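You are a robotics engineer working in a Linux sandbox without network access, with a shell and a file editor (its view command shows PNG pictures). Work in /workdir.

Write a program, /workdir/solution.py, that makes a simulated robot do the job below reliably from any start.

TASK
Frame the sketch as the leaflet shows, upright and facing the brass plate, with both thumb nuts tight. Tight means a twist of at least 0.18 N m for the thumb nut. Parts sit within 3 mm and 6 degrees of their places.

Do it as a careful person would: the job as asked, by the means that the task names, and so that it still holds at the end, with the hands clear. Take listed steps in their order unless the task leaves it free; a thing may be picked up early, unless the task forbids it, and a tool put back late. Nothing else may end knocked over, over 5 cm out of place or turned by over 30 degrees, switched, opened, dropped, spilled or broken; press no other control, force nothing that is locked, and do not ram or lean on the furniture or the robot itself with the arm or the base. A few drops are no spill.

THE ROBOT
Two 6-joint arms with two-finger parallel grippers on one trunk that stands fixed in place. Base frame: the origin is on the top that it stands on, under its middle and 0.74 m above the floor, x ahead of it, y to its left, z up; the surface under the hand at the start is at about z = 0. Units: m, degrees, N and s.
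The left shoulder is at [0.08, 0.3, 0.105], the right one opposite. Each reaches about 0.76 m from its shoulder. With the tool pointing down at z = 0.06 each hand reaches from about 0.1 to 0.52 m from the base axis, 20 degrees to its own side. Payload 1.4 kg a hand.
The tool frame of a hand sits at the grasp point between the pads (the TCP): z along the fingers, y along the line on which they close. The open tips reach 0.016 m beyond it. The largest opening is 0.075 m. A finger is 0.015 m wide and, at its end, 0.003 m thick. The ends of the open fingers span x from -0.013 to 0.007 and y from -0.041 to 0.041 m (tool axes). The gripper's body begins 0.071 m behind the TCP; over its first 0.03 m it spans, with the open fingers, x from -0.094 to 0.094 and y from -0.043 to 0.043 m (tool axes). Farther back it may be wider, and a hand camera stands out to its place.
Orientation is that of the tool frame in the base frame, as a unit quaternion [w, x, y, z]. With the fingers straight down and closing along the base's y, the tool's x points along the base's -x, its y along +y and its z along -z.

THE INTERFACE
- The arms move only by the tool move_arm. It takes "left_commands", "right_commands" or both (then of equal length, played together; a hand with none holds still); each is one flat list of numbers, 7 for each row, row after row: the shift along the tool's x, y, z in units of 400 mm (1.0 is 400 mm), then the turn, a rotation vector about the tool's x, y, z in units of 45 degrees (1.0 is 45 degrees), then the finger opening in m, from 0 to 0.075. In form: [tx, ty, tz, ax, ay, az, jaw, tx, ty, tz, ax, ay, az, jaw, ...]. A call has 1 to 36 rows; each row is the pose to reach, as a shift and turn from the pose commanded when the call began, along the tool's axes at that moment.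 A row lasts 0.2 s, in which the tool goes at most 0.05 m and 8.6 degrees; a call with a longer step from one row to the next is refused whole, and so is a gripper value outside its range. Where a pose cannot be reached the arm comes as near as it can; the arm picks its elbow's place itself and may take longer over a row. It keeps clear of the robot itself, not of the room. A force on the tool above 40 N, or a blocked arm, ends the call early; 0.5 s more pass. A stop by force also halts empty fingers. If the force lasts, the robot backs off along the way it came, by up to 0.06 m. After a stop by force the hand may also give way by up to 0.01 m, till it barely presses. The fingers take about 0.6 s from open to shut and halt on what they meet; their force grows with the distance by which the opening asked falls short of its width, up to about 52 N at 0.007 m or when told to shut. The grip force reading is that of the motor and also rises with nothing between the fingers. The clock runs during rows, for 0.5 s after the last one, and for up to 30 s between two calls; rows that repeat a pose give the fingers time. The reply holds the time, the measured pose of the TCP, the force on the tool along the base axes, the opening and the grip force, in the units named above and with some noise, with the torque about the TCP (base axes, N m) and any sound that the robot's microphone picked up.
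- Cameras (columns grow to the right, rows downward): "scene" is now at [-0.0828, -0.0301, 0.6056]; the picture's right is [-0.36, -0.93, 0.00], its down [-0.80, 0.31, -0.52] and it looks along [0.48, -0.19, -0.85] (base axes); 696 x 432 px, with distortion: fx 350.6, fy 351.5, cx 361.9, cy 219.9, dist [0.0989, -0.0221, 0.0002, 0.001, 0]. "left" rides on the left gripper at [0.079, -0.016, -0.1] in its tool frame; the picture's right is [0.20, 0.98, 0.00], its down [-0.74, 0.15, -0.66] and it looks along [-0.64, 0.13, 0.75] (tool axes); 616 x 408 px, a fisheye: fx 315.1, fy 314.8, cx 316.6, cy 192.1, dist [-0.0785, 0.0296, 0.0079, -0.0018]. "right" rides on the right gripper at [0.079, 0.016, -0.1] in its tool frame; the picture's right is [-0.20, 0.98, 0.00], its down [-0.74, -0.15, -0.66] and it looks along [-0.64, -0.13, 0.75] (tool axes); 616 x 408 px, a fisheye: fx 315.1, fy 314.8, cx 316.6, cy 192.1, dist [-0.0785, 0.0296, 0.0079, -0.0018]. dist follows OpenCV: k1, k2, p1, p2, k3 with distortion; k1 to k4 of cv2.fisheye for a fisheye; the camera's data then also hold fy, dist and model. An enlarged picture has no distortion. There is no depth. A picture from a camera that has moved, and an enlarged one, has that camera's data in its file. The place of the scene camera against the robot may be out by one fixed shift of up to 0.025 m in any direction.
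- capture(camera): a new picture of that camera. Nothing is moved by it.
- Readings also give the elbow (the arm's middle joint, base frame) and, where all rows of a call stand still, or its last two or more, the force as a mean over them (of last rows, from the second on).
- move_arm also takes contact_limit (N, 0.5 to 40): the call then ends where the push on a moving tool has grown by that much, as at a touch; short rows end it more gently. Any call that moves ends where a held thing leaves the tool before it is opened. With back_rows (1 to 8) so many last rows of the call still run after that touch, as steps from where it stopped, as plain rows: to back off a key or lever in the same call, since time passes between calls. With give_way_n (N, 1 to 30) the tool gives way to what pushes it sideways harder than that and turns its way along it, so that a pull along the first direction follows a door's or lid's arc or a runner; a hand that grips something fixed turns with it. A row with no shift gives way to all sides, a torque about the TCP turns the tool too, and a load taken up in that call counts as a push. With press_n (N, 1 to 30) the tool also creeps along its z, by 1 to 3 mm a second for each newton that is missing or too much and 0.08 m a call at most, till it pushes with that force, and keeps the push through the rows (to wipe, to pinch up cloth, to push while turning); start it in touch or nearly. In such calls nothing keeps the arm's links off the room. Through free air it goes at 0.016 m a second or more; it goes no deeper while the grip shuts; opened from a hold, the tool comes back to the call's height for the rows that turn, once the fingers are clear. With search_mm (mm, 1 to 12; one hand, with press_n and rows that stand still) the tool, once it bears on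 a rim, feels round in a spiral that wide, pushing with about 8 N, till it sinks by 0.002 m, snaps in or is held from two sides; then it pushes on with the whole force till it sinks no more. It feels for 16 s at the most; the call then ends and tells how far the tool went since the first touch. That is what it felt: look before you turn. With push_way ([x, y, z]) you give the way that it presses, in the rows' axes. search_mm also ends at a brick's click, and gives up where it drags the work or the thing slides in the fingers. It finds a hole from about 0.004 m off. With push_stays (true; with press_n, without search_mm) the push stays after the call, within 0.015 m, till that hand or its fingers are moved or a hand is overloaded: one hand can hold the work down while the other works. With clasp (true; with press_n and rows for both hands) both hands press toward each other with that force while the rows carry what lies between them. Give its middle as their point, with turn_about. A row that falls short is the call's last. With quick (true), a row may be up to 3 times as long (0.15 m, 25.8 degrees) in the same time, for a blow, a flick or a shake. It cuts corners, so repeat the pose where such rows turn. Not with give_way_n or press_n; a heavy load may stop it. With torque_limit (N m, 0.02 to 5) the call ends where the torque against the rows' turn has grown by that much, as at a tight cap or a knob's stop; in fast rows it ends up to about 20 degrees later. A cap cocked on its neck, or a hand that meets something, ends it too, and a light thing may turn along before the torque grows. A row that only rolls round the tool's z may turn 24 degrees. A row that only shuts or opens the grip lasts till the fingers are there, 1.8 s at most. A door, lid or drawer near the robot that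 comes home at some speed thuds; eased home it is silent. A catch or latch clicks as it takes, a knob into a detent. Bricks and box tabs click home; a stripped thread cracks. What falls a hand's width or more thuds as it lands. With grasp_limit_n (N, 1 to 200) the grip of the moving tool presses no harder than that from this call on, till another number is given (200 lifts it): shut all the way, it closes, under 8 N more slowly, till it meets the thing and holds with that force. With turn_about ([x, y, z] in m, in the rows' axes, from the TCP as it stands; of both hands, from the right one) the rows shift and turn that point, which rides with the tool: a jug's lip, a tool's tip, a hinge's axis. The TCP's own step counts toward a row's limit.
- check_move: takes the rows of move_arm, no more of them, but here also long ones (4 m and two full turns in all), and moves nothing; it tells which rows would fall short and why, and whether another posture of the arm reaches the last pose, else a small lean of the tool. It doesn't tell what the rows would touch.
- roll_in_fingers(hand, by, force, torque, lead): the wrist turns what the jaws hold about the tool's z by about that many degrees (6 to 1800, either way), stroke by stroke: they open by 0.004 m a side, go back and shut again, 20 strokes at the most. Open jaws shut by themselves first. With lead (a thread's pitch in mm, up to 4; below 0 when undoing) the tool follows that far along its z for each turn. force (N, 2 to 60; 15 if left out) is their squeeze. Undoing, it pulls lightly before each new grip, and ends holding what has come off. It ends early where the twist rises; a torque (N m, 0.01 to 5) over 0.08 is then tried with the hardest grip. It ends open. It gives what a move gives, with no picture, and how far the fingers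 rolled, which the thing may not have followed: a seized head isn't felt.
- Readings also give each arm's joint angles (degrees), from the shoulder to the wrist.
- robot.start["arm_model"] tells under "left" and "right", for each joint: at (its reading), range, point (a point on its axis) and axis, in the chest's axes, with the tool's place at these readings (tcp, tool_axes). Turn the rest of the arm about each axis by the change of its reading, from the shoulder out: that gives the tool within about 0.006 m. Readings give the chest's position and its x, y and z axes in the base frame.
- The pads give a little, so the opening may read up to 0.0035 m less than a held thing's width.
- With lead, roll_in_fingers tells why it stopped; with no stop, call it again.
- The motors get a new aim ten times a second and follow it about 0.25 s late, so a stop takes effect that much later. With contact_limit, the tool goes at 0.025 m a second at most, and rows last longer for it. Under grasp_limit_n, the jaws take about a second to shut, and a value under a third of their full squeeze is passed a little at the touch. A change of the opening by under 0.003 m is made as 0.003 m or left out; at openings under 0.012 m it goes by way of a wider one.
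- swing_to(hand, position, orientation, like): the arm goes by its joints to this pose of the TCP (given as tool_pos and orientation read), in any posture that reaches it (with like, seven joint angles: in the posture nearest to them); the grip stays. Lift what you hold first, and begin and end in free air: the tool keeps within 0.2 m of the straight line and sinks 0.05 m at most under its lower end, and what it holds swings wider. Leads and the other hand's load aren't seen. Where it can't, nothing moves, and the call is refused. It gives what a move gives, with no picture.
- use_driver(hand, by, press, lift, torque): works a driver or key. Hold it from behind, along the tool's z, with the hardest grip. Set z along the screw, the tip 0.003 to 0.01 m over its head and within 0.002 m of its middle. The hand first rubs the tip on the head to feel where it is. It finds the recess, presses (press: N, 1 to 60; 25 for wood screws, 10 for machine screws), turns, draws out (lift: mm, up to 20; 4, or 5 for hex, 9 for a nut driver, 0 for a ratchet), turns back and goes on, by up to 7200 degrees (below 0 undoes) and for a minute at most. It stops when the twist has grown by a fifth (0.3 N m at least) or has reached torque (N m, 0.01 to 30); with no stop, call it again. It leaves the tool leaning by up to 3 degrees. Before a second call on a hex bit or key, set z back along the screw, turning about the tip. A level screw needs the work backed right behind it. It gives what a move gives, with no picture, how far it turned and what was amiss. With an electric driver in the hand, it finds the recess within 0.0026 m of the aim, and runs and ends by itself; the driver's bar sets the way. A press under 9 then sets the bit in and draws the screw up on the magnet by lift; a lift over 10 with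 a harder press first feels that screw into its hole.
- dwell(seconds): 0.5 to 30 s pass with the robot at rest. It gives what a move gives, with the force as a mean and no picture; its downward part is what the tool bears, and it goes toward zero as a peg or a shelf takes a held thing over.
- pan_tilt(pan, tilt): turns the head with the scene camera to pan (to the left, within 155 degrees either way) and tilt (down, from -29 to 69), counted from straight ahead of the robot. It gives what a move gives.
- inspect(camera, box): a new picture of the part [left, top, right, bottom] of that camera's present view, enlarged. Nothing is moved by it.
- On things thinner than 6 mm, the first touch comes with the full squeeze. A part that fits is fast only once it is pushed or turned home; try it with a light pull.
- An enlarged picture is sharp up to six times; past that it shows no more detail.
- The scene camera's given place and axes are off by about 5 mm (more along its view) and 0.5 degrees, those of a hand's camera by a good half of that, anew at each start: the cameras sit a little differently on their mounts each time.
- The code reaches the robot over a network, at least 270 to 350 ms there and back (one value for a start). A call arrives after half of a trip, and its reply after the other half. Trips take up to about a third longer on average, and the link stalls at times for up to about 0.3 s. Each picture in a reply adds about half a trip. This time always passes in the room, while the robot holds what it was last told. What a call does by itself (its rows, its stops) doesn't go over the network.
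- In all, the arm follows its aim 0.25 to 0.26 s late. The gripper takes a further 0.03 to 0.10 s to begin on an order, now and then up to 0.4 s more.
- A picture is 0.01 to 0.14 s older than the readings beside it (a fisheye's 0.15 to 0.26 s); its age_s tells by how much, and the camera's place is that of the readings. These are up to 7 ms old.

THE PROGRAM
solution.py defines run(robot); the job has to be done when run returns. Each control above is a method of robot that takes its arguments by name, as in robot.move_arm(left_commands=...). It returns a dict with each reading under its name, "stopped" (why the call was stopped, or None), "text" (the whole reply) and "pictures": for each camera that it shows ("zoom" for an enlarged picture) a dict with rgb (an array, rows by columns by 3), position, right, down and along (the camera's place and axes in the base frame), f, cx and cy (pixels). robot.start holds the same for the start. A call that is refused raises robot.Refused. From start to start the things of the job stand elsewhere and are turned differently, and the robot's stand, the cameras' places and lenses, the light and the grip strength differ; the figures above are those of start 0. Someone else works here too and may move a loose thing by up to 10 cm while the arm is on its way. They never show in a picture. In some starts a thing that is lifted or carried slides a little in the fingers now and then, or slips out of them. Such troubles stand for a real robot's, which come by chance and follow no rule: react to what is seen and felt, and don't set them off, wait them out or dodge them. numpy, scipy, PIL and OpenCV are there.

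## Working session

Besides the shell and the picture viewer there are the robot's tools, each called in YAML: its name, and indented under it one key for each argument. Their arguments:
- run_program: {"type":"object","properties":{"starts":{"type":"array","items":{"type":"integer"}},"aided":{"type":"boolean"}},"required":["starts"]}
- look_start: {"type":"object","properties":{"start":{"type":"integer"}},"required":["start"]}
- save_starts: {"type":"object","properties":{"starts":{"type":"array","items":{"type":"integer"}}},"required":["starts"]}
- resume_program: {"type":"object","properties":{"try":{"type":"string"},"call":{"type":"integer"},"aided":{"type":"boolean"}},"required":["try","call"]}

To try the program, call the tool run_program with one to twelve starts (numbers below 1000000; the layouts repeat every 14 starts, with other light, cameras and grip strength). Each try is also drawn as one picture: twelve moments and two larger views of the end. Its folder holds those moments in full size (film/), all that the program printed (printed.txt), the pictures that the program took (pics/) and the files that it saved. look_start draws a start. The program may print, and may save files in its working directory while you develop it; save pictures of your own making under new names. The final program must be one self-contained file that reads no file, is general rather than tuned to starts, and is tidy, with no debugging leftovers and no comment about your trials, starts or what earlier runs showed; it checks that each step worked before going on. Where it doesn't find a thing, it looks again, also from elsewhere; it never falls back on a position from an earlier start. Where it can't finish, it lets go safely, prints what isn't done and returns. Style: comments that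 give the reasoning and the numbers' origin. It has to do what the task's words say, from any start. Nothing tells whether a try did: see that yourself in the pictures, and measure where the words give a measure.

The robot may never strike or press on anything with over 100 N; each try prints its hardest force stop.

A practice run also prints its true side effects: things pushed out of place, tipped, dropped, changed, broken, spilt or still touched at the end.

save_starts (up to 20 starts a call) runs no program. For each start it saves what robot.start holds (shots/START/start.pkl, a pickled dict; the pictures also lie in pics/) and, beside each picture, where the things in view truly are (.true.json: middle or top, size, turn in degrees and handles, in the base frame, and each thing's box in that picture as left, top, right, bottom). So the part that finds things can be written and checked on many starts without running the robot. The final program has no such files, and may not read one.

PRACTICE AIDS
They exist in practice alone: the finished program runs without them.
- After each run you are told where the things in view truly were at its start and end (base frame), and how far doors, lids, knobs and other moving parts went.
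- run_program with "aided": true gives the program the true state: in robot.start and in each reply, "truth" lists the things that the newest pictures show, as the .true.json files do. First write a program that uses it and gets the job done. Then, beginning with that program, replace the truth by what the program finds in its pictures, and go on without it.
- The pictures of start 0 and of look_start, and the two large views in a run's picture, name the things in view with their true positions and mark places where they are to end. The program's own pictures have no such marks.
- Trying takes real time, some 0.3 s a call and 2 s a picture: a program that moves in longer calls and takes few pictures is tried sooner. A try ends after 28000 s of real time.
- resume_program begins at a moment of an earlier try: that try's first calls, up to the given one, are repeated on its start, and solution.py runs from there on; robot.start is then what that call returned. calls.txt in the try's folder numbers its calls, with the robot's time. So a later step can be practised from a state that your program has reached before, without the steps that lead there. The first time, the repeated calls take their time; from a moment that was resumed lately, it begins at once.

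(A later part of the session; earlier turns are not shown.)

```bash
cd /workdir && cat src/30_belief.py src/40_pictures.py
```

```text
# ---------------------------------------------------------------- what is where
# The readings are several degrees and millimetres off, and the parts fit within one millimetre.
# So one Kalman filter holds the errors of arms and cameras together with the parts' poses.
# Everything that has a pose is a node: locate() gives that pose and how it moves with the state.

def spread(shift_mm, turn_deg):
    """Six standard deviations for a pose."""
    return np.r_[np.broadcast_to(shift_mm, 3) * MM, np.broadcast_to(turn_deg, 3) * DEG]


class Belief:
    def __init__(self):
        self.x, self.P = np.zeros(0), np.zeros((0, 0))

    def add(self, sigmas):
        block = slice(len(self.x), len(self.x) + len(sigmas))
        self.x, self.P = np.pad(self.x, (0, len(sigmas))), np.pad(self.P, (0, len(sigmas)))
        self.loosen(block, sigmas)
        return block

    def loosen(self, block, sigmas):
        self.P[block, block] += np.diag(np.square(sigmas))

    def fade(self, block, keep, sigmas):
        """Keeps that share of what is known of the block and draws the rest anew."""
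        keep = np.broadcast_to(keep, len(sigmas))
        self.x[block] *= keep
        self.P[block] *= keep[:, None]
        self.P[:, block] *= keep
        self.loosen(block, sigmas * np.sqrt(1 - keep ** 2))

    def update(self, node, viewer, misfit):
        """misfit(pose of node as viewer sees it) gives residuals of unit spread and their slopes."""
        prior = self.x.copy()
        for _ in range(3):
            M, H = relation(node, viewer)
            residuals, slopes = misfit(M)
            weight = slopes.T @ slopes
            gain = self.P @ H.T @ np.linalg.inv(np.eye(6) + weight @ H @ self.P @ H.T)
            self.x = prior + gain @ (weight @ H @ (self.x - prior) - slopes.T @ residuals)
        self.P -= gain @ weight @ H @ self.P
        self.P = (self.P + self.P.T) / 2


def relation(node, viewer):
    """The node's pose in the viewer's axes, and how the state moves it along its own axes."""
    (M, J), (V, K) = node.locate(), viewer.locate()
    return inv(V) @ M, adjoint(inv(M)) @ (J - K)


class Node:
    """Something that rides on a parent node. The table is the node without a parent."""

    def __init__(self, belief, parent=None, local=np.eye(4), sigmas=np.zeros(6)):
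        self.belief, self.parent, self.local = belief, parent, local
        self.block = belief.add(sigmas)

    def locate(self):
        if self.parent is None:
            return np.eye(4), np.zeros((6, len(self.belief.x)))
        M, J = self.parent.locate()
        M = M @ self.local @ step(self.belief.x[self.block])
        J[:, self.block] += adjoint(M)
        return M, J

    @property
    def pose(self):
        return self.locate()[0]

    def seen_from(self, viewer):
        return inv(viewer.pose) @ self.pose

    def doubt(self, viewer):
        """Covariance of the pose relative to the viewer, along the node's own axes."""
        H = relation(self, viewer)[1]
        return H @ self.belief.P @ H.T

    def put(self, parent, local, sigmas):
        """Starts anew from a guess."""
        self.parent, self.local = parent, local
        self.belief.fade(self.block, 0.0, sigmas)

    def hand_to(self, parent, twin=np.eye(4)):
        """Rides on that parent from now on, without moving. A twin gives a symmetric part other axes."""
        belief = self.belief
        M, H = relation(self, parent)
        self.parent, self.local, H = parent, M @ twin, adjoint(inv(twin)) @ H
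        belief.x[self.block] = 0
        belief.P[self.block] = H @ belief.P
        belief.P[:, self.block] = belief.P @ H.T

    def loosen(self, sigmas, axes=np.eye(4)):
        """It may have moved by that much, along axes that are given in its own."""
        root = adjoint(axes) * sigmas
        self.belief.P[self.block, self.block] += root @ root.T


class Tool(Node):
    """The true tool frame: each joint is off by a constant, by sag under load,
    by a bend that changes slowly with the posture, and by its play."""
    PLAY, BEND = np.full(6, 0.1 * DEG), np.full(6, 0.2 * DEG)

    def __init__(self, belief, hand):
        self.belief, self.hand = belief, hand
        self.q = None
        self.foot = belief.add(spread(12, (1, 1, 0.3)))
        self.offset = belief.add(np.array([1.5, 1.5, 1.5, 3, 3, 3]) * DEG)
        self.sag = belief.add(np.array([0, 0.1, 0.1, 0.3, 0.3, 0.3]) * DEG)   # per N m
        self.bend, self.play = belief.add(self.BEND), belief.add(self.PLAY)

    def read(self, q):
        if self.q is not None:
            moved = np.abs(q - self.q) / DEG
            self.belief.fade(self.play, np.exp(-moved / 2), self.PLAY)
            self.belief.fade(self.bend, np.exp(-(moved + moved[1:4].mean()) / 80), self.BEND)
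        self.q = q

    def error(self, q):
        x = self.belief.x
        return x[self.offset] + x[self.bend] + x[self.play] + x[self.sag] * gravity_load(link_frames(self.hand, q))

    def frames(self, q):
        """The true frames of links and tool at the readings q."""
        return step(self.belief.x[self.foot]) @ link_frames(self.hand, q + self.error(q))

    def readings_for(self, M):
        """The readings at which the tool truly has the poses M."""
        true = inverse(self.hand, inv(step(self.belief.x[self.foot])) @ M)
        return true - self.error(true - self.belief.x[self.offset])

    def locate(self):
        frames = self.frames(self.q)
        twists = joint_twists(frames)
        J = np.zeros((6, len(self.belief.x)))
        J[:, self.foot] = np.eye(6)
        J[:, self.offset] = J[:, self.bend] = J[:, self.play] = twists
        J[:, self.sag] = twists * gravity_load(frames)
        return frames[6], J


class Part(Node):
    """opening is the jaws' on their way to it. lift is their last stretch down to it, and its first way up."""

    def __init__(self, belief, name, shape, grips=(), opening=0.06, lift=0.04, mass=0.04):
        super().__init__(belief)
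        self.name, self.shape, self.grips, self.opening, self.lift, self.mass = name, shape, grips, opening, lift, mass

    @property
    def found(self):
        return self.parent is not None and (not isinstance(self.parent, Part) or self.parent.found)

    def corners(self):
        return apply(self.pose, np.vstack([box_corners(*box) for box in self.shape.hull]))
# ---------------------------------------------------------------- pictures

def project(lens, P):
    """Pixels of points given in the camera's axes."""
    z = np.maximum(P[..., 2], 1e-3)
    x, y, k = P[..., 0] / z, P[..., 1] / z, lens.get("dist")
    if lens.get("model") == "fisheye":
        r = norm(P[..., :2]) + 1e-12
        angle = np.arctan2(r, P[..., 2])
        a = np.minimum(angle, 1.5) ** 2
        scale = angle * (1 + a * (k[0] + a * (k[1] + a * (k[2] + a * k[3])))) / r
        x, y = P[..., 0] * scale, P[..., 1] * scale
    elif k is not None:
        a = np.minimum(x * x + y * y, 3.0)
        scale = 1 + a * (k[0] + a * (k[1] + a * k[4]))
        x, y = (x * scale + 2 * k[2] * x * y + k[3] * (a + 2 * x * x),
                y * scale + 2 * k[3] * x * y + k[2] * (a + 2 * y * y))
    # Whole pictures count cx and cy from the first pixel's corner, enlarged ones from its middle.
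    uv = np.stack([lens["cx"] + lens["f"] * x, lens["cy"] + lens.get("fy", lens["f"]) * y], -1)
    return uv if k is None else uv - 0.5


def given_pose(data):
    u, _, vt = np.linalg.svd(np.array([data["right"], data["down"], data["along"]]).T)
    return pose(u @ vt, data["position"])


class Lens:
    """A camera's optics and frame size."""

    def __init__(self, data):
        self.data, self.size = data, np.array(data["rgb"].shape[1::-1])

    def pixels(self, M, points):
        return project(self.data, apply(M, points))

    def shows(self, M, points, border=5):
        P = apply(M, points)
        uv = project(self.data, P)
        # The fisheye's corners are black from about 62 degrees off its axis.
        return (uv > border).all(-1) & (uv < self.size - 1 - border).all(-1) & (P[..., 2] > 0.5 * norm(P))

    def slopes(self, M, points):
        """How the pixels move with a small move of the part: (n, 2, 6)."""
        moved = self.pixels(np.array([M @ step(d) for d in 1e-5 * np.eye(6)]), points)
        return np.moveaxis(moved - self.pixels(M, points), 0, -1) / 1e-5


class Picture(Lens):
    """Colours are logarithms, so that neither the light's strength nor its cast matters."""

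    def __init__(self, data, camera):
        super().__init__(data)
        self.camera = camera
        self.plain = cv2.GaussianBlur(data["rgb"].astype(np.float32), (0, 0), 0.6)
        self.log = np.log(self.plain + 8)
        red, green, blue = cv2.split(self.log)
        # Hue counts double, since shadows hardly change it.
        self.channels = cv2.merge([(red + green + blue) / 3, 2 * (red - green), 1.2 * (green - blue)])
        smooth = cv2.GaussianBlur(self.channels, (0, 0), 1.0)
        self.gradient = [cv2.Sobel(smooth, -1, *order) / 8 for order in ((1, 0), (0, 1))]
        self.grain = max(float(np.median(norm(self.gradient[0][::4, ::4]))), 0.002)

    def lookup(self, image, uv):
        u, v = np.moveaxis(np.clip(np.rint(uv), 0, self.size - 1).astype(int), -1, 0)
        return image[..., v, u]

    def colours(self):
        """For each material, how much each pixel looks like it (0 to 1), judged against the bare table."""
        red, green, blue = cv2.split(cv2.GaussianBlur(self.log, (0, 0), 0.6) - self.camera.table_colour)
        redness, yellowness = red - green, green - blue

        def ramp(value, start, end):
            return np.clip((value - start) / (end - start), 0, 1)

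        golden = ramp(yellowness - 1.3 * np.maximum(redness, 0.1), 0.1, 0.3)
        return {"brass": golden * ramp(redness, 0.02, 0.08),
                "wood": ramp(redness, 0.07, 0.14) * (1 - golden),
                "slate": ramp(yellowness, -0.01, -0.05) * ramp(green, -0.1, -0.25) * ramp(abs(redness), 0.12, 0.07)}

    def edge_distances(self):
        """For eight directions of the normal, each pixel's distance to such an edge."""
        gx, gy = self.gradient
        xx, yy, xy = (np.einsum("ijk,ijk->ij", a, b) for a, b in ((gx, gx), (gy, gy), (gx, gy)))
        strength = np.sqrt(np.hypot(xx - yy, 2 * xy))
        direction = np.arctan2(2 * xy, xx - yy) / 2 / np.pi * 8
        edge = (strength > 3.5 * self.grain) & (strength > 0.7 * cv2.dilate(strength, np.ones((3, 3))))
        off = [~(edge & (abs((direction - k + 4) % 8 - 4) < 0.9)) for k in range(8)]
        return np.array([cv2.distanceTransform(mask.astype(np.uint8), cv2.DIST_L2, 3) for mask in off])

    def nearest_edges(self, uv, normals, reach):
        """Offset along each normal to the likeliest edge within reach, and a weight for its strength."""
        offsets, rows = np.arange(-reach - 5, reach + 5.01, 0.5), np.arange(len(uv))

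        def slopes(image):
            profile = 0
            for along in (-3, -1.5, 0, 1.5, 3):
                start = uv + along * normals[:, ::-1] * (1, -1)
                line = (start[:, None] + offsets[:, None] * normals[:, None]).astype(np.float32)
                profile = profile + cv2.remap(image, line, None, cv2.INTER_LINEAR, borderMode=cv2.BORDER_REPLICATE)
            return norm(gaussian_filter1d(profile / 5, 1.6, axis=1, order=1)) * 2

        slope = slopes(self.channels) / self.grain
        peak = (slope >= np.roll(slope, 1, 1)) & (slope > np.roll(slope, -1, 1)) & (abs(offsets) <= reach)
        best = (peak * np.minimum(slope, 8 + slope / 8) * np.exp(-(offsets / reach) ** 2)).argmax(1)
        weight = np.clip((slope[rows, best] - 1.5) / 2.5, 0, 1) * peak[rows, best]
        # The logarithm draws a blurred edge toward its dark side; its true place shows in the plain values.
        slope, best = slopes(self.plain), np.clip(best, 5, len(offsets) - 6)
        for _ in range(3):
            best = best + np.argmax([slope[rows, best + k] for k in (-1, 0, 1)], 0) - 1
        before, here, after = (slope[rows, best + k] for k in (-1, 0, 1))
        between_samples = (before - after) / np.minimum(before - 2 * here + after, -1e-6) / 4
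        return offsets[best] + np.clip(between_samples, -0.25, 0.25), weight


def behind_boxes(points, eye, boxes):
    """Whether the line from each point to the eye passes through a box; a box doesn't hide its own edges."""
    rays = eye - points
    rays[abs(rays) < 1e-9] = 1e-9
    hidden = np.zeros(len(points), bool)
    for lo, hi in boxes:
        a, b = (lo + 0.2 * MM - points) / rays, (hi - 0.2 * MM - points) / rays
        enter, leave = np.minimum(a, b).max(1), np.maximum(a, b).min(1)
        hidden |= (leave > np.maximum(enter, 0)) & (enter < 1)
    return hidden


def behind_balls(points, eye, balls):
    rays, centres = points - eye, balls[:, :3] - eye
    length = norm(rays)[:, None]
    along = np.clip(rays @ centres.T / length, 0, length)
    return ((centres ** 2).sum(1) - 2 * along * (rays @ centres.T / length) + along ** 2 < balls[:, 3] ** 2).any(1)


# ---------------------------------------------------------------- matching a shape to a picture

class Match:
    """Lays a part's edges on a picture. M is the part's pose in the camera's axes;
    hidden(points in the camera's axes) tells what other things cover."""

    def __init__(self, picture, shape, M, hidden):
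        self.picture, self.shape, self.M = picture, shape, M
        eye = inv(M)[:3, 3]
        samples = shape.edges_from(eye)
        samples = samples[picture.shows(M, samples[:, :3])]
        per_mm = norm(self.runs(samples))
        spacing = np.clip(per_mm.sum() / 400, 2.5, 8)
        samples = samples[np.diff(np.cumsum(per_mm) // spacing, prepend=0) > 0]
        covered = behind_boxes(samples[:, :3], eye, shape.boxes) | hidden(apply(M, samples[:, :3]))
        self.samples = samples[~covered]
        self.points = self.samples[:, :3]
        self.lengths = np.maximum(norm(self.runs(self.samples)), spacing)
        # Edges that fall nearly on one line in the picture share one vote.
        uv, normals = picture.pixels(M, self.points), self.normals()
        apart = uv[:, None] - uv
        across = abs(np.einsum("ijk,ik->ij", apart, normals))
        along = np.maximum(1 - norm(apart) / 10, 0) * (across < 2.5) * (abs(normals @ normals.T) > 0.9)
        self.votes = (along * (self.samples[:, 12, None] == self.samples[:, 12])).sum(1) / np.maximum(along.sum(1), 1e-9)

    @staticmethod
    def all_in_view(shape, M):
        points = shape.edges_from(inv(M)[:3, 3])[:, :3]
        return points[~behind_boxes(points, inv(M)[:3, 3], shape.boxes)]

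    def runs(self, samples):
        ends = [self.picture.pixels(self.M, samples[:, :3] + k * MM * samples[:, 3:6]) for k in (-0.5, 0.5)]
        return ends[1] - ends[0]

    def normals(self):
        runs = self.runs(self.samples)
        return runs[:, ::-1] * (-1, 1) / (norm(runs)[:, None] + 1e-9)

    def guesses(self, doubt, hidden, count=4):
        """A few likely poses: random tries within the doubt, narrowed round by round about the best."""
        picture, rng = self.picture, np.random.default_rng(0)
        chosen = np.unique(np.linspace(0, len(self.points) - 1, 160).astype(int))
        inner = self.inner_points(hidden)
        points = np.vstack([self.points[chosen], inner])
        direction = np.rint(heading(self.normals()[chosen]) / np.pi * 8).astype(int) % 8
        root = np.linalg.cholesky(doubt + 1e-12 * np.eye(6))
        slopes = picture.slopes(self.M, points) @ root
        variances, modes = np.linalg.eigh(np.einsum("nij,nik->jk", slopes, slopes) / len(points))
        sizes = np.sqrt(np.maximum(variances, 1e-6))       # pixels moved by one standard deviation
        if sizes.max() < 1:
            return [self.M]
        start, slopes = picture.pixels(self.M, points), (slopes @ modes).reshape(-1, 6)
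        tries, tolerance, n = rng.normal(size=(2500, 6)) * 1.4, max(sizes.max() / 3, 1.2), len(chosen)
        while True:
            uv = start + (tries @ slopes.T).reshape(len(tries), -1, 2)
            inside = ((uv > 0) & (uv < picture.size)).all(-1)
            u, v = np.moveaxis(np.clip(np.rint(uv[:, :n]), 0, picture.size - 1).astype(int), -1, 0)
            near = 1 / (1 + (picture.edge_distances[direction, v, u] / tolerance) ** 2)
            merit = np.average(np.where(inside[:, :n], near, 0.35), 1, self.votes[chosen]) - 0.003 * (tries ** 2).sum(1)
            if len(inner):
                coloured = picture.lookup(picture.colours[self.shape.colour], uv[:, n:])
                merit += 0.7 * np.where(inside[:, n:], coloured, 0.6).mean(1)
            last, best = tolerance < 1.5, []
            order = tries[np.argsort(-merit)[:600]]
            while len(order) and len(best) < (count if last else 25):
                best.append(order[0])
                order = order[norm((order - order[0]) * sizes) > (2.5 if last else 0.8 * tolerance)]
            if last:
                return [self.M @ step(root @ modes @ z) for z in best]
            tolerance /= 1.8
            jitter = rng.normal(size=(50, len(best), 6)) * np.minimum(1.2 * tolerance / sizes, 0.6)
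            jitter[0] = 0
            tries = (np.array(best) + jitter).reshape(-1, 6)

    def inner_points(self, hidden):
        """Points within the part that should show its colour."""
        if self.shape.colour is None:
            return np.zeros((0, 3))
        lo, hi = self.shape.boxes[0]
        points = lo + (hi - lo) * np.random.default_rng(0).uniform(0.05, 0.95, (60, 3))
        return points[self.picture.shows(self.M, points) & ~hidden(apply(self.M, points))]

    def colour_share(self, hidden):
        uv = self.picture.pixels(self.M, self.inner_points(hidden))
        return self.picture.lookup(self.picture.colours[self.shape.colour], uv).mean() if len(uv) > 5 else 1.0

    def marks_seen(self):
        if len(self.shape.brass_marks) == 0:
            return 0.0
        uv = self.picture.pixels(self.M, self.shape.brass_marks)
        return self.picture.lookup(self.picture.colours["brass"], uv).mean()

    def convinces(self, hidden):
        return self.quality + 0.5 * min(self.colour_share(hidden), 0.4) > 0.65 and self.surprise < 45

    def refine(self, expected, doubt):
        """Gauss-Newton on the distances to the nearest edges, with the expected pose as a prior."""
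        firmness = np.linalg.inv(doubt + 1e-12 * np.eye(6))
        edge = np.unique(self.samples[:, 12], return_inverse=True)[1]
        # Bevels and contact shadows put a whole edge off by about 0.15 mm, however many samples it has.
        bias = 0.25 + 0.15 * MM * self.picture.data["f"] / norm(apply(self.M, self.points))
        for reach in (5, 4, 3, 2.5):
            uv, self.normal = self.picture.pixels(self.M, self.points), self.normals()
            offset, strength = self.picture.nearest_edges(uv, self.normal, reach)
            self.target = uv + offset[:, None] * self.normal
            for _ in range(2):
                fits = self.votes ** 2 * strength / (1 + (self.distances(self.M) / (bias + reach / 8)) ** 2) ** 2
                self.weight = np.sqrt(fits / (0.5 + np.bincount(edge, fits)[edge] * bias ** 2 / 2))
                residuals, slopes = self.misfit(self.M)
                pull = firmness @ unstep(inv(expected) @ self.M)
                self.M = self.M @ step(-np.linalg.solve(slopes.T @ slopes + firmness, slopes.T @ residuals + pull))
        moved = unstep(inv(expected) @ self.M)
        self.surprise = moved @ firmness @ moved
        self.fits = strength * np.exp(-0.5 * (self.distances(self.M) / (bias + 0.5)) ** 2)
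        self.quality = np.average(self.fits, weights=self.votes)
        self.explained = ((self.fits - 0.4) * self.votes * self.lengths).sum()   # pixels of edge found, less those missed
        return self

    def distances(self, M):
        return ((self.picture.pixels(M, self.points) - self.target) * self.normal).sum(1)

    def misfit(self, M):
        slopes = np.einsum("ni,nij->nj", self.normal, self.picture.slopes(M, self.points))
        return self.weight * self.distances(M), self.weight[:, None] * slopes


def best_match(picture, shape, M, doubt, hidden):
    """The best fit near the expected pose M, or None if too little of the part is in view."""
    first = Match(picture, shape, M, hidden)
    if len(first.points) < 12:
        return None
    matches = [Match(picture, shape, guess, hidden) for guess in first.guesses(doubt, hidden)]
    matches = [match.refine(M, doubt) for match in matches if len(match.points) >= 12]
    return max(matches, key=lambda match: match.quality - 0.004 * match.surprise, default=None)
```

```bash
cd /workdir && cat src/50_arm.py src/60_scene.py
```

```text
# ---------------------------------------------------------------- the arm
# Its bulk is a set of balls (x, y, z, radius), fitted to its outline in pictures.

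def finger_balls():
    """One finger, a flat triangle that thickens toward the palm, with its pad at y = 0."""
    balls = []
    for z, x0, x1, thick in ((14, -6, 6, 4), (9, -10, 7, 4.5), (3, -14, 7, 6), (-4, -20, 8, 7.5), (-13, -30, 9, 10),
                             (-24, -42, 9, 14), (-37, -60, 10, 19), (-50, -80, 11, 24), (-64, -94, 11, 28)):
        r = thick / 2
        balls += [(x, r, z, r) for x in np.linspace(x0 + r, x1 - r, int((x1 - x0) / (1.7 * r)) + 1)]
    return np.array(balls) * MM


FINGER = finger_balls()
PALM = np.array([(x, y, -82, 21) for x in (-74, -53, -32, -11) for y in (-24, 0, 24)]
                + [(-44, 0, z, 32) for z in (-115, -145, -175)] + [(-78, 0, -102, 22)]) * MM
CAMERA = np.array([(88, 17, -112, 18)] + [(x, 8 + x / 10, -119, 9) for x in (0, 16, 32, 48, 64)]) * MM
LIMBS = [np.array(balls) * MM for balls in (
    [(0, 0, -75, 55), (20, 0, -10, 60)],
    [(0, 0, 264, 60), (0, 0, 215, 56)] + [(0, 0, z, 42) for z in (165, 125, 85, 45)],
    [(-55, 0, 40, 56)] + [(-60, 0, z, 40) for z in (90, 130, 170, 210)] + [(-60, 0, 245, 48)],
    [(0, 0, 40, 42), (-45, 0, 74, 40), (-72, 0, 74, 42)])]
POLE = np.array([(0, 0, 0, 62)] + [(-0.28 * z, 0, z, 30) for z in range(50, 450, 35)]) * MM   # it carries the head
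PLATE = np.array([(x, y, -117, 28) for x in (-18, 18) for y in (-82, -55, 55, 82)]) * MM      # under an arm's foot

# A slowly moving joint trails its command by this much, and by 0.14 degrees more for each N m that it bears.
FRICTION = np.array([0.45, 0.17, 0.15, 0.75, 0.8, 0.68]) * DEG
STIFFNESS = np.array([80, 80, 80, 10, 10, 10])   # N m a radian, from the sag under a known weight
OPEN = 0.075


class Trouble(Exception):
    """A step went wrong, but may be tried again."""


class Stopped(Trouble):
    """The robot ended a move early."""


class Camera(Node):
    def __init__(self, name, data, parent, local, sigmas):
        super().__init__(parent.belief, parent, local, sigmas)
        self.name, self.lens, self.table_colour = name, Lens(data), None


class Arm:
    def __init__(self, robot, belief, hand):
        self.robot, self.hand = robot, hand
        self.tool = Tool(belief, hand)
        self.note(robot.start)
        self.aim = self.q             # the joint angles last commanded
        self.trim = np.zeros(6)       # what a command needs on top to end where it says
        self.jaw = min(self.width, OPEN)
        self.load = None
        data = robot.start["pictures"][hand]
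        self.camera = Camera(hand, data, self.tool, inv(forward(hand, self.q)) @ given_pose(data), spread((2.5, 2.5, 5), 0.35))

    @property
    def q(self):
        return self.tool.q

    def note(self, reply):
        j = np.array(reply[self.hand + "_joint angles"])
        mirror = -1 if self.hand == "left" else 1
        q = np.array([mirror * j[0], j[1], j[3], j[4], mirror * (j[5] - 90), mirror * j[6]]) * DEG
        # The angles are rounded more coarsely than the TCP's place, so the latter corrects them.
        frames = link_frames(self.hand, q)
        slopes = (adjoint(shift(*-frames[6, :3, 3])) @ joint_twists(frames))[:3]
        miss = reply[self.hand + "_tool_pos"] - frames[6, :3, 3]
        self.tool.read(q + slopes.T @ np.linalg.solve(slopes @ slopes.T + 0.01 * np.eye(3), miss))
        self.width, self.reply = reply[self.hand + "_width"], reply

    def hand_balls(self, width):
        """Fingers first, in the tool's axes."""
        finger, mirror = FINGER + (0, width / 2, 0, 0), (1, -1, 1, 1)
        return np.vstack([finger, finger * mirror, PALM, CAMERA * (mirror if self.hand == "left" else 1)])

    def balls(self, q, width):
        """The hand's balls, then the limbs' from the wrist back to the foot."""
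        frames = self.tool.frames(q)
        groups = [(6, self.hand_balls(width))] + list(enumerate(LIMBS))[::-1]
        centres = np.concatenate([apply(frames[..., link, :, :], balls[:, :3]) for link, balls in groups], -2)
        return centres, np.concatenate([balls[:, 3] for _, balls in groups])

    @property
    def foot(self):
        return self.tool.frames(self.q)[0, :3, 3]

    def give(self, q):
        """How far the soft joints yield to the weight in the hand."""
        if self.load is None:
            return 0 * q
        frames = link_frames(self.hand, q)
        middle = apply(frames[..., 6, :, :] @ self.load.local, [self.load.shape.size * EZ / 2])
        torque = np.cross(middle - frames[..., :6, :3, 3], -9.81 * self.load.mass * EZ)
        return (torque * joint_axes(frames)).sum(-1) / STIFFNESS

    def play(self, path, **options):
        """Commands one row for each set of joint angles."""
        path = np.array(path)
        stops = np.vstack([self.aim, path + self.trim - self.give(path)])
        poses = forward(self.hand, stops)
        moves = np.array([unstep(M) for M in inv(poses[:-1]) @ poses[1:]])
        counts = np.maximum(norm(moves[:, :3]) / 0.047, norm(moves[:, 3:]) / (8.2 * DEG)).astype(int) + 1   # a row's limits
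        path = np.vstack([np.linspace(a, b, n + 1)[1:] for a, b, n in zip(stops, stops[1:], counts)])
        while len(path):
            moves = np.array([unstep(M) for M in inv(forward(self.hand, self.aim)) @ forward(self.hand, path[:36])])
            # A rotation vector wraps round at a half turn, so a call ends well before that.
            moves = moves[np.maximum.accumulate(norm(moves[:, 3:])) < 120 * DEG]
            rows = np.c_[moves[:, :3] / 0.4, moves[:, 3:] / (45 * DEG), np.full(len(moves), self.jaw)]
            reply = self.robot.move_arm(**{self.hand + "_commands": rows.ravel().tolist()}, **options)
            self.note(reply)
            self.aim, path = path[len(moves) - 1], path[len(moves):]
            if reply["stopped"]:
                self.lose_aim()
                raise Stopped(reply["stopped"])

    def lose_aim(self):
        """After a stop the robot has set a command of its own. The motors' effort tells how far off that lies."""
        frames = link_frames(self.hand, self.q)
        effort = np.r_[self.reply[self.hand + "_contact_force"], self.reply[self.hand + "_torque"]]
        self.aim = self.q - effort @ adjoint(shift(*-frames[6, :3, 3])) @ joint_twists(frames) / STIFFNESS

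    @property
    def wanted(self):
        """The readings that the present command stands for."""
        return self.aim - self.trim + self.give(self.aim)

    def glide(self, *stops, pace=1.0):
        """Through these joint angles in free air, easing in and out at each."""
        path = [self.wanted]
        for stop in stops:
            start = path[-1]
            poses = forward(self.hand, np.linspace(start, stop, 9))
            moves = np.array([unstep(M) for M in inv(poses[:-1]) @ poses[1:]])
            # At the eased move's fastest, a row goes 40 mm or turns 7 degrees.
            rows = 8 * np.pi / 2 * max(norm(moves[:, :3]).max() / 0.04, norm(moves[:, 3:]).max() / (7 * DEG))
            fractions = (1 - np.cos(np.linspace(0, np.pi, int(rows / pace) + 3)[1:])) / 2
            path += list(start + np.outer(fractions, stop - start))
        self.play(path[1:] + path[-1:])

    def friction(self, q):
        return FRICTION + 0.14 * DEG * abs(gravity_load(link_frames(self.hand, q)) + self.give(q) * STIFFNESS)

    def follow(self, path, **options):
        """Keeps close to a path of readings, each joint commanded ahead by its friction."""
        travel = np.gradient(np.vstack([self.q, path]), axis=0)[1:] * len(path)
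        led = path + self.friction(path) * np.clip(travel / (0.4 * DEG), -1, 1)
        self.play([*led, *[led[-1]] * 4, path[-1]], **options)

    def straight(self, M, mm_a_row=6):
        """Takes the true tool along a straight line to the pose M."""
        move = unstep(inv(self.tool.pose) @ M)
        rows = int(max(norm(move[:3]) / (mm_a_row * MM), norm(move[3:]) / (mm_a_row * 0.5 * DEG))) + 2
        path = self.tool.readings_for(between(self.tool.pose, M, np.arange(1, rows + 1) / rows))
        if range_left(path).min() < -1.5 * DEG:
            raise Trouble("a straight move is out of reach")
        self.follow(np.clip(path, Q_LOW, Q_HIGH))

    def settle(self, q, joints=6):
        """Friction would leave each joint up to a degree short. Rocking them about the goal, less and less,
        leaves about a tenth. What then remains is put down to the trim."""
        if abs(q - self.wanted).max() > 1.5 * DEG:
            self.glide(q)
        rocked = np.arange(6) < joints
        swings = np.convolve(np.repeat([1.5, -1.4, 1.3, -1.2, 1.1, -1, 0.9, -0.8, 0.7, -0.6, 0.5, 0], 3), [0.5, 0.5])[:36]
        self.play(q + np.outer(swings, np.maximum(self.friction(q) * (1.1, 0.8, 1.15, 1, 1.1, 1.3), 0.5 * DEG) * rocked))
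        miss = (q - self.q) * rocked
        self.trim = np.clip(self.trim + np.where(abs(miss) > 0.25 * DEG, 0.85, 0.4) * miss, -2.5 * DEG, 2.5 * DEG)

    def point_slopes(self, point):
        """How each joint moves a point that rides with the tool: 3x6."""
        return (adjoint(shift(*-point)) @ joint_twists(self.tool.frames(self.q)))[:3]

    def dip(self, points, depths):
        """Lowers each point by at least its depth, by the shoulder alone. At the shoulder's height
        that is straight down, and friction, which holds the other joints, can't lead it astray."""
        turn = max(-depth / self.point_slopes(point)[2, 1] for point, depth in zip(points, depths))
        self.follow(self.q + np.outer(np.linspace(0, turn, 7)[1:], np.eye(6)[1]))

    def rise(self, height):
        """Straight up by that much, or as far as the joints allow."""
        path = self.tool.readings_for(np.array([shift(z=z) @ self.tool.pose for z in np.linspace(0, height, 10)[1:]]))
        path = path[np.minimum.accumulate(range_left(path)) > min(range_left(self.q), 0) - 1.5 * DEG]
        if len(path):
            self.follow(np.clip(path, Q_LOW, Q_HIGH))

    def set_jaw(self, width):
        self.jaw = min(width, OPEN)
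        self.play([self.wanted] * 4)
# ---------------------------------------------------------------- looking at the table

class Scene:
    """The robot, the parts, and the ways to find and measure them."""

    def __init__(self, robot):
        self.robot = robot
        belief = self.belief = Belief()
        self.table = Node(belief)
        self.arm, self.idle_arm = Arm(robot, belief, "right"), Arm(robot, belief, "left")
        data = robot.start["pictures"]["scene"]
        self.head = Camera("scene", data, self.table, given_pose(data), spread((12, 12, 16), 0.6))
        self.base = Part(belief, "base", base_shape(), BASE_GRIPS, opening=0.04, lift=0.05, mass=0.5)
        self.rack = Part(belief, "rack", rack_shape())
        self.rail = Part(belief, "top rail", rail_shape(), RAIL_GRIPS)
        self.sides = [Part(belief, "side", side_shape(), SIDE_GRIPS, lift=0.05) for _ in range(2)]
        self.nuts = [Part(belief, "thumb nut", nut_shape(), NUT_GRIPS, opening=0.048) for _ in range(2)]
        self.sketch = Part(belief, "sketch", sheet_shape(None), SHEET_GRIPS, opening=0.03)
        self.mount = Part(belief, "mount", sheet_shape(None, window=True), SHEET_GRIPS, opening=0.03)
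        self.pane = Part(belief, "pane", sheet_shape(None), SHEET_GRIPS, opening=0.03)
        self.sheets = [self.sketch, self.mount, self.pane]
        self.loose = [self.base, self.rack, self.rail, *self.sides, *self.nuts]
        self.setbacks = 0                    # in the step at hand
        self.bounds = np.array([0.5, 0.2])   # the x and y up to which the table holds nothing but the parts

    def parts(self):
        return [part for part in self.loose + self.sheets if part.found]

    # -- pictures

    def robot_balls(self):
        balls = [np.c_[arm.balls(arm.q, arm.width)] for arm in (self.arm, self.idle_arm)]
        return np.vstack(balls + [POLE])

    def balls_before(self, camera):
        """The robot's balls in the camera's axes, without those of the camera's own housing."""
        balls = self.robot_balls()
        balls[:, :3] = apply(inv(camera.pose), balls[:, :3])
        return balls[norm(balls[:, :3]) > balls[:, 3] + 0.02]

    def cover(self, camera, part):
        """A test for what the robot and the other parts hide from the camera. The pane hides nothing."""
        balls = self.balls_before(camera) + (0, 0, 0, 1 * MM)
        others = [(camera.seen_from(other), other.shape.boxes) for other in self.parts()
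                  if other not in (part, self.pane)]

        def hidden(points):
            covered = behind_balls(points, np.zeros(3), balls)
            for M, boxes in others:
                covered |= behind_boxes(apply(M, points), M[:3, 3], boxes)
            return covered
        return hidden

    def snap(self, camera):
        picture = Picture(self.robot.capture(camera=camera.name)["pictures"][camera.name], camera)
        if camera.table_colour is None:
            # Most of what lies ahead of the robot is bare table.
            spots = np.mgrid[0.05:0.4:0.01, -0.55:0.15:0.01, 0:1].reshape(3, -1).T
            M = inv(camera.pose)
            spots = spots[picture.shows(M, spots) & ~behind_balls(apply(M, spots), np.zeros(3), self.balls_before(camera))]
            u, v = picture.pixels(M, spots).astype(int).T
            camera.table_colour = np.median(picture.log[v, u], 0)
        return picture

    def zoom(self, camera, points, border=6):
        """An enlarged picture of these points of the room, or None if they aren't in view."""
        M, lens = inv(camera.pose), camera.lens
        points = points[lens.shows(M, points, border=0)]
        if len(points) == 0:
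            return None
        uv = lens.pixels(M, points)
        middle, half = (uv.min(0) + uv.max(0)) / 2, np.maximum(np.ptp(uv, axis=0) / 2 + border, 30)
        box = np.r_[np.maximum(middle - half, 0), np.minimum(middle + half, lens.size)]
        return Picture(self.robot.inspect(camera=camera.name, box=box.astype(int).tolist())["pictures"]["zoom"], camera)

    def in_view(self, camera, part):
        """The part's edges that the camera should see, as points of the room, one a millimetre."""
        M = part.seen_from(camera)
        points = part.shape.edges_from(inv(M)[:3, 3])[:, :3]
        points = points[camera.lens.shows(M, points)]
        covered = behind_boxes(points, inv(M)[:3, 3], part.shape.boxes) | self.cover(camera, part)(apply(M, points))
        return apply(part.pose, points[~covered])

    # -- measuring

    def measure(self, picture, part):
        """Takes the part's fit into the belief. True: it is there. False: it isn't. None: can't tell."""
        camera = picture.camera
        hidden = self.cover(camera, part)
        match = best_match(picture, part.shape, part.seen_from(camera), part.doubt(camera), hidden)
        if match is None:
            return None
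        if not match.convinces(hidden):
            return False
        self.belief.update(part, camera, match.misfit)
        return True

    def look(self, camera, part, *others):
        """An enlarged picture of the part, in which the others are measured too."""
        points = self.in_view(camera, part)
        if len(points) < 25:
            return None
        doubt = np.sqrt(np.linalg.eigvalsh(part.doubt(camera)[:3, :3]).max())
        border = 6 + 2.5 * doubt * camera.lens.data["f"] / norm(points - camera.pose[:3, 3]).mean()
        picture = self.zoom(camera, points, border)
        for other in others:
            self.measure(picture, other)
        return self.measure(picture, part)

    # -- finding

    def overview(self, camera):
        """A whole picture, kept with what is needed to search it later. Known parts in it set the camera right."""
        picture = self.snap(camera)
        for part in (self.base, self.rack, self.rail):
            if part.parent is self.table and len(self.in_view(camera, part)) > 300:
                self.measure(picture, part)
        picture.q, picture.free = self.arm.q, np.ones(picture.size[::-1], np.float32)
        balls = self.balls_before(camera)
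        balls = balls[balls[:, 2] > 0.2 * norm(balls[:, :3])]
        for uv, ball in zip(picture.pixels(np.eye(4), balls[:, :3]), balls):
            rim = ball[:3] + 1.1 * ball[3] * np.vstack([np.eye(3), -np.eye(3)])
            radius = np.percentile(norm(picture.pixels(np.eye(4), rim) - uv), 70) + 3
            cv2.circle(picture.free, uv.astype(int).tolist(), int(min(radius, 200)), 0, -1)
        return picture

    def viewpoint(self, picture):
        """Where that picture was taken from, by what is known now."""
        camera = picture.camera
        if camera is self.head:
            return camera.pose
        return self.arm.tool.frames(picture.q)[6] @ camera.seen_from(self.arm.tool)

    def candidates(self, part, pictures):
        """Poses on the table at which the part would cover pixels of its colour in all pictures."""
        cell, views = 4 * MM, []
        xs, ys = np.arange(-0.1, 0.56, cell), np.arange(-0.66, 0.3, cell)
        for picture in pictures:
            M, free = inv(self.viewpoint(picture)), picture.free.copy()
            for other in self.parts():
                for lo, hi in other.shape.hull if other is not part else ():
                    corners = apply(other.pose, box_corners(lo - 2 * MM, hi + 2 * MM))
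                    if apply(M, corners)[:, 2].min() > 0.02:
                        cv2.fillConvexPoly(free, cv2.convexHull(picture.pixels(M, corners).astype(np.int32)), 0)
            views.append((picture, M, free))
        found = []
        for rest in part.shape.rests:
            length, width, height = np.ptp(apply(rest, part.shape.corners()), axis=0)
            seen, coloured = np.zeros((2, len(xs), len(ys)))
            for z in height * np.array([0.15, 0.5, 0.85]):
                grid = np.stack(np.meshgrid(xs, ys, z, indexing="ij"), -1)[:, :, 0]
                for picture, M, free in views:
                    uv = picture.pixels(M, grid)
                    weight = picture.shows(M, grid) * picture.lookup(free, uv) / 3
                    seen += weight
                    coloured += weight * picture.lookup(picture.colours[part.shape.colour], uv)
            reach = np.arange(-34, 35) * cell
            scores, yaws = [], np.arange(0, 180, 6 if length > 0.05 else 45) * DEG

            def share(area):
                area = area / area.sum()
                return cv2.filter2D(coloured, -1, area) / (cv2.filter2D(seen, -1, area) + 0.5)

            for yaw in yaws:
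                along = np.add.outer(reach * np.cos(yaw), reach * np.sin(yaw))
                across = np.add.outer(-reach * np.sin(yaw), reach * np.cos(yaw))
                outside = np.maximum(abs(along) - length / 2, abs(across) - width / 2)
                # Only the rim counts, since sheets may hide the middle; a floor or a door goes on beyond it.
                scores.append(share(abs(outside + 0.007) < 0.007) - 0.6 * share(abs(outside - 0.014) < 0.008))
            score, turn = np.max(scores, 0), np.argmax(scores, 0)
            for _ in range(4):
                i, j = np.unravel_index(score.argmax(), score.shape)
                found.append((score[i, j], on_table(xs[i], ys[j], yaws[turn[i, j]]), rest))
                score[np.hypot.outer(xs - xs[i], ys - ys[j]) < max(0.03, 0.4 * length)] = 0
        return [(spot, rest) for score, spot, rest in sorted(found, key=lambda f: -f[0]) if score > 0.15]

    def confirm(self, part, spot, rest, camera):
        """Fits the part to an enlarged picture of a candidate, in each way that it could be turned."""
        shape = part.shape
        slim = np.ptp(apply(rest, shape.corners()), axis=0)[0] < 0.05   # its outline doesn't tell its turn
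        turns = np.arange(0, 360 / shape.turn_symmetry, 20 if slim else 180) * DEG
        sigmas = abs(adjoint(pose(rest[:3, :3].T))) @ spread((6, 6, 0.1), (0.05, 0.05, 8 if slim else 4))
        part.put(self.table, spot @ rest, sigmas)
        seen = len(self.in_view(camera, part))
        if seen < 0.6 * len(Match.all_in_view(shape, part.seen_from(camera))):
            part.parent = None
            return None
        picture = self.zoom(camera, part.corners(), 16)
        hidden, tried = self.cover(camera, part), []
        for turn in turns:
            part.put(self.table, spot @ spin(2, turn) @ rest, sigmas)
            match = best_match(picture, shape, part.seen_from(camera), part.doubt(camera), hidden)
            if match is not None:
                tried.append((match.explained * (1 + match.marks_seen()), turn, match))
        if tried:
            _, turn, match = max(tried, key=lambda t: t[0])
            if match.convinces(hidden):
                part.put(self.table, spot @ spin(2, turn) @ rest, sigmas)
                self.belief.update(part, camera, match.misfit)
                return True
        part.parent = None
        return False
```

```bash
cd /workdir && cat src/70_plans.py
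```

```text
# ---------------------------------------------------------------- where the arm can go

def on_the_table(points):
    """The part of the top on which things may be put down."""
    return (points[..., 0] > 0.0) & (points[..., 1] > -0.56)


class Room:
    """What the arm has to keep clear of. places maps parts to their poses, real or imagined."""

    def __init__(self, scene, places):
        self.scene, self.arm, self.places, self.foot = scene, scene.arm, places, scene.arm.foot
        self.boxes = [(inv(M), (lo + hi) / 2, (hi - lo) / 2) for part, M in places.items() for lo, hi in part.shape.hull]
        idle = np.c_[scene.idle_arm.balls(scene.idle_arm.q, OPEN)]
        self.balls = np.vstack([idle[idle[:, 3] > 12 * MM] + (0, 0, 0, 10 * MM), POLE, PLATE + np.r_[self.foot, 0]])

    @classmethod
    def now(cls, scene, without=()):
        return cls(scene, {part: part.pose for part in scene.parts() if part not in (scene.arm.load, *without)})

    def changed(self, places, without=()):
        return Room(self.scene, {part: M for part, M in {**self.places, **places}.items() if part not in without})

    def gaps(self, centres, radii):
        """The distance from each ball to the nearest thing, the table aside."""
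        x, y, z = np.moveaxis(centres, -1, 0)
        # The leaflet leans back just beyond the farthest part; other work lies to the left of the parts.
        far, left = self.scene.bounds
        gap = np.minimum(np.maximum(far + 0.35 * z - x, z - 0.28), np.maximum(left - y, z - 0.11))
        gap = np.minimum(gap, np.maximum(norm(centres[..., :2] - self.foot[:2]) - 0.058, z - 0.16))
        flat = centres.reshape(-1, 3)
        gap = np.minimum(gap.ravel(), (cdist(flat, self.balls[:, :3]) - self.balls[:, 3]).min(1))
        low = flat[:, 2] < 0.25
        flat, nearest = flat[low], gap[low]
        for M, middle, half in self.boxes:
            nearest = np.minimum(nearest, norm(np.maximum(abs(apply(M, flat) - middle) - half, 0)))
        gap[low] = nearest
        return gap.reshape(x.shape) - radii

    def clearance(self, q, width, load=None, held=None, table=0.0):
        """The least gap at each posture. held is the load's pose in the tool; table is added to gaps above it."""
        centres, radii = self.arm.balls(q, width)
        centres, radii = centres[..., :-5, :], radii[:-5]   # the last five make up the shoulder
        if load is not None:
            skin = apply(self.arm.tool.frames(q)[..., 6, :, :] @ held, load.shape.skin)
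            centres, radii = np.concatenate([centres, skin], -2), np.r_[radii, np.full(skin.shape[-2], 1 * MM)]
        return np.minimum(self.gaps(centres, radii), centres[..., 2] - radii + table).min(-1)

    def route(self, start, goal, width, load=None, held=None):
        """Joint angles to stop at on a clear way to the goal, or None. A heavy load stays low and level."""
        rng, heavy = np.random.default_rng(0), load is not None and load.mass > 0.2
        ends = self.clearance(np.array([start, goal]), width, load, held)

        def via(fraction, wildness):
            q = start + fraction * (goal - start)
            change = rng.normal(size=6) * wildness * np.array([25, 20, 20, 0, 0 if heavy else 15, 40]) * DEG
            change[1:3] -= rng.uniform(0, 1, 2) * np.array([8, 3] if heavy else [30, 12]) * DEG
            change[3] = -change[1] - change[2]
            return np.clip(q + change, Q_LOW + 3 * DEG, Q_HIGH - 3 * DEG)

        def cost(way):
            stops = np.array([start, *way])
            height = forward(self.arm.hand, stops)[:, 2, 3].max()
            return norm(np.diff(stops, axis=0) * (1, 1.5, 1.5, 0.5, 0.5, 0.4)).sum() + 25 * heavy * height

        def clear(way, margin):
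            stops = [start, *way]
            path = np.vstack([np.linspace(a, b, int(abs(b - a).max() / (2.5 * DEG)) + 2) for a, b in zip(stops, way)])
            run = np.r_[0, np.cumsum(norm(np.diff(forward(self.arm.hand, path)[:, :3, 3], axis=0)))]
            # Near its ends the way may be as tight as they are.
            need = np.minimum(margin, np.minimum(ends[0] + 0.2 * run, ends[1] + 0.2 * (run[-1] - run)) - 2 * MM)
            return all((self.clearance(path[part], width, load, held) > need[part]).all()
                       for part in (slice(2, None, 5), slice(None)))

        if clear([goal], 0.02):
            return [goal]
        for margin, wildness in ((0.02, 0.25), (0.02, 1.0), (0.012, 0.6)):
            ways = [[via(rng.uniform(), wildness), goal] for _ in range(60)]
            ways += [[via(rng.uniform(-0.1, 0.3), wildness / 2), via(rng.uniform(0.7, 1.1), wildness / 2), goal]
                     for _ in range(140)]
            for way in sorted(ways, key=cost):
                if clear(way, margin):
                    return way
        return None


# ---------------------------------------------------------------- grips

class Grip:
    """The tool's pose on a part. With turn 0 the fingers close along the part's y and lean toward its +x."""

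    def __init__(self, x, z, turn, lean, width, cost, back=0):
        self.pose = shift(x * MM, 0, z * MM) @ spin(2, turn * DEG) @ spin(1, -lean * DEG) @ DOWN @ shift(z=-back * MM)
        self.width, self.cost = width * MM, cost


# The wrist can't point the fingers straight down above about 0.18 m, so tall lifts need a leaning grip.
SIDE_GRIPS = [Grip(0, 82, turn, lean, 24 if turn % 180 else 36, abs(abs(lean) - 28) / 20 + 0.3 * (turn % 180 > 0) + back / 8, back)
              for turn in (0, 90, 180, 270) for lean in range(-56, 64, 7) for back in (0, 8)]
# Sheets are taken near the top edge, so that the fingers needn't go far in between them.
SHEET_GRIPS = [Grip(-way * x, 96, 90 - way * 90, lean, 2.9, abs(lean - 28) / 15 + x / 40)
               for way in (1, -1) for x in (0, 20, 40) for lean in range(14, 64, 7)]
# On low parts the fingertips, 16 mm beyond the TCP, stay 3 mm above the table.
RAIL_GRIPS = [Grip(x, 3 + 16 * np.cos(lean * DEG) + 6 * abs(np.sin(lean * DEG)), turn, lean, 36, abs(lean - 10) / 20 + abs(x) / 25)
              for turn in (0, 180) for x in (-40, -20, 0, 20, 40) for lean in range(-20, 41, 10)]
# Leaning by 15 degrees puts the wrist right above the nut, so that the arm hardly moves while it turns it.
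NUT_GRIPS = [Grip(0, 3 + 16 * np.cos(lean * DEG) + 6 * abs(np.sin(lean * DEG)), 0, lean, 26, abs(lean - 15) / 6)
             for lean in (15, 25, 0, -15, -30, -45)]
# The base is too wide for the jaws. Pinched along its length, a rod bears its weight without swinging.
BASE_GRIPS = [Grip(x, 100, turn, lean, 6, abs(lean) / 10)
              for x in (-79, 79) for turn in (90, 270) for lean in (-15, 0, 15, 30)]


def grip_costs(room, part, poses, rise, roughly=False, grips=None):
    """For each of the part's poses and each grip, how awkward it is to hold it there and rise above;
    infinite if it can't be done. Roughly, only the arm's reach counts."""
    grips = grips or part.grips
    hands = np.asarray(poses)[..., None, :, :] @ np.array([grip.pose for grip in grips])
    q = room.arm.tool.readings_for(np.stack([hands, shift(z=rise) @ hands]))
    spare = range_left(q).min(0) / DEG
    # A wrist turned far sideways nears its singular posture.
    costs = np.where(spare > 2.5, np.maximum(9 - spare, 0) / 2 + abs(q[..., 4]).max(0) ** 2, np.inf)
    fine = np.isfinite(costs)
    if fine.any() and not roughly:
        gap = room.changed({}, without=[part]).clearance(q[:, fine], part.opening, table=6 * MM).min(0) / MM
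        costs[fine] += np.where(gap > 4, np.maximum(12 - gap, 0) / 3, np.inf)
    return costs + [grip.cost / 2 for grip in grips]


def pick_costs(room, part, poses, roughly=False):
    """Likewise for taking it up: one row for each of its twins."""
    return grip_costs(room, part, np.asarray(poses)[..., None, :, :] @ np.array(part.shape.twins), part.lift, roughly)


@dataclass
class Carry:
    cost: float
    twin: np.ndarray   # which of the part's look-alike poses the grip refers to
    grip: Grip
    goal: np.ndarray


def best_carry(part, picks, places, goals):
    """Joins pick_costs with the grip_costs at the goals."""
    costs = picks[:, None] + places
    twin, goal, grip = np.unravel_index(costs.argmin(), costs.shape)
    return Carry(costs.min(), part.shape.twins[twin], part.grips[grip], goals[goal])


def free_spots(room, part):
    """Upright poses on the table with room about them, and how much each is to be avoided."""
    radius, azimuth, yaw = np.mgrid[0.2:0.42:0.035, -80:90:8, 0:360 / part.shape.turn_symmetry:30].reshape(3, -1)
    spots = spin(2, azimuth * DEG) @ shift(1) @ spin(2, yaw * DEG)
    spots[:, :2, 3] = spots[:, :2, 3] * radius[:, None] + room.foot[:2]
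    corners = apply(spots, part.shape.skin[part.shape.skin[:, 2] == 0]) + 0.01 * EZ
    gap = room.changed({}, without=[part]).gaps(corners, 0).min(1)
    fine = (gap > 0.025) & on_the_table(corners).all(1)
    return spots[fine], (np.maximum(0.07 - gap, 0) * 40 + abs(radius - 0.29) * 8)[fine]


def plan_stopover(room, part, picks, places):
    """A carry to a spot on the table from which the goal is in easy reach, or else to any good spot."""
    def total(spots, roughly):
        there = grip_costs(room, part, spots, part.lift, roughly)
        onward = pick_costs(room, part, spots, roughly).min(-2) + places.min(0)
        return (picks.min(0) + there).min(-1) + np.minimum(onward.min(-1), 30), there

    spots, costs = free_spots(room, part)
    costs = costs + 3 * norm(spots[:, :2, 3] - part.pose[:2, 3])
    chosen = np.argsort(costs)[:360]
    chosen = chosen[np.argsort(costs[chosen] + total(spots[chosen], True)[0])]
    for batch in np.array_split(chosen, len(chosen) // 12 + 1)[:8]:
        totals, there = total(spots[batch], False)
        if len(batch) and np.isfinite(totals).any():
            best = (totals + costs[batch]).argmin()
            carry = best_carry(part, picks, there[best, None], spots[batch[best], None])
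            carry.cost = totals[best] + costs[batch[best]]
            return carry
    return None


# ---------------------------------------------------------------- where to build the frame
# The parts' seats in the base's axes, and from how far above they are lowered.

SIDE_SEATS = {end: shift(end * (ROD_X - HOLE_X), 0, POCKET_FLOOR) @ spin(2, (1 - end) * np.pi / 2) for end in (1, -1)}
SHEET_SEATS = [shift(0, groove * GROOVE_PITCH, BASE_TOP) for groove in (1, 0, -1)]
RAIL_SEAT = shift(z=SIDE_TOP)
NUT_SEATS = {end: shift(end * ROD_X, 0, SIDE_TOP + 14 * MM) for end in (1, -1)}
SIDE_RISE, SHEET_RISE, RAIL_RISE, NUT_RISE = (ROD_TOP - POCKET_FLOOR + 5 * MM, SIDE_TOP - BASE_TOP + 14 * MM,
                                              ROD_TOP - SIDE_TOP + 5 * MM, ROD_TOP - SIDE_TOP - 9 * MM)


def building_costs(scene, room, sites, roughly):
    """How awkward all steps would be with the base at these sites (at one site, unless roughly)."""
    costs = 0
    for end, seat in SIDE_SEATS.items():
        costs += grip_costs(room, scene.sides[0], sites @ seat, SIDE_RISE, roughly).min(-1)
    if not roughly:
        room = room.changed({side: sites @ seat for side, seat in zip(scene.sides, SIDE_SEATS.values())})
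    for sheet, seat in zip(scene.sheets, SHEET_SEATS):
        costs += (pick_costs(room, sheet, sheet.pose, roughly).min(0) + grip_costs(room, sheet, sites @ seat, SHEET_RISE, roughly)).min(-1)
        room = room.changed({}, without=[sheet])
    costs += grip_costs(room, scene.rail, sites @ RAIL_SEAT, RAIL_RISE, roughly).min(-1)
    for seat in NUT_SEATS.values():
        # The fingers need a good part of a turn for each stroke.
        turns = (sites @ seat)[..., None, :, :] @ spin(2, np.arange(0, 360, 30) * DEG)
        costs += np.sort(grip_costs(room, scene.nuts[0], turns, NUT_RISE, roughly, NUT_GRIPS[:1])[..., 0])[..., 4]
    # The head's camera sees the frame best to the left of the arm.
    azimuth = heading(sites[..., :2, 3] - room.foot[:2]) / DEG
    return costs + np.maximum(40 - azimuth, 0) / 6


def in_the_way(room, sites, margin=0.025):
    """For each part, at which sites it would be too near the base."""
    near = {}
    for part, M in room.places.items():
        skin = apply(inv(sites) @ M, part.shape.skin[::3])
        near[part] = norm(np.maximum(abs(skin[..., :2]) - (0.105, 0.04), 0)).min(-1) < margin
    return near


def plan_site(scene):
    """The site for the base, and the parts that have to make way for it."""
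    base, room = scene.base, Room.now(scene, without=[scene.base])
    radius, azimuth, turn = np.mgrid[0.23:0.36:0.015, -60:85:6, 120:241:12].reshape(3, -1)
    sites = spin(2, azimuth * DEG) @ shift(1) @ spin(2, turn * DEG)
    sites[:, :2, 3] = sites[:, :2, 3] * radius[:, None] + room.foot[:2]
    outline = apply(sites, base.shape.skin[base.shape.skin[:, 2] == 0]) + 0.01 * EZ
    fixed = Room(scene, {scene.rack: scene.rack.pose})
    sites = sites[(fixed.gaps(outline, 0).min(1) > 0.022) & on_the_table(outline).all(1)]
    sites = np.concatenate([base.pose[None], sites])
    movable = [scene.rail, *scene.sides, *scene.nuts]
    blocked = np.array([in_the_way(room, sites)[part] for part in movable]).T
    blocked[0] = False
    effort = 3 * blocked.sum(1) + 5 * norm(sites[:, :2, 3] - base.pose[:2, 3]) + 2 * (np.arange(len(sites)) > 0)
    # Only sites near the least effort can win, which saves working out the others.
    picks = pick_costs(room, base, base.pose)[0]
    effort += np.minimum((picks + grip_costs(room, base, sites, base.lift, True)).min(-1), 6) * (np.arange(len(sites)) > 0)
    rough = np.full(len(sites), np.inf)
    for batch in np.array_split(np.argsort(effort), len(sites) // 100 + 1):
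        if effort[batch[0]] + 4 < rough.min():
            rough[batch] = effort[batch] + building_costs(scene, room, sites[batch], True)
    best = (np.inf, None, [])
    for i in np.argsort(rough)[:40]:
        if rough[i] < best[0]:
            moved = list(itertools.compress(movable, blocked[i]))
            there = room.changed({base: sites[i]}, without=moved)
            cost = effort[i] + building_costs(scene, there, sites[i], False)
            cost += sum(min(pick_costs(there, part, part.pose).min(), 15) for part in movable if part not in moved)
            if cost < best[0]:
                log("site", round(rough[i], 1), round(cost, 1), round(effort[i], 1), fmt(sites[i]), len(moved))
                best = (cost, sites[i], moved)
    return best[1:]
```

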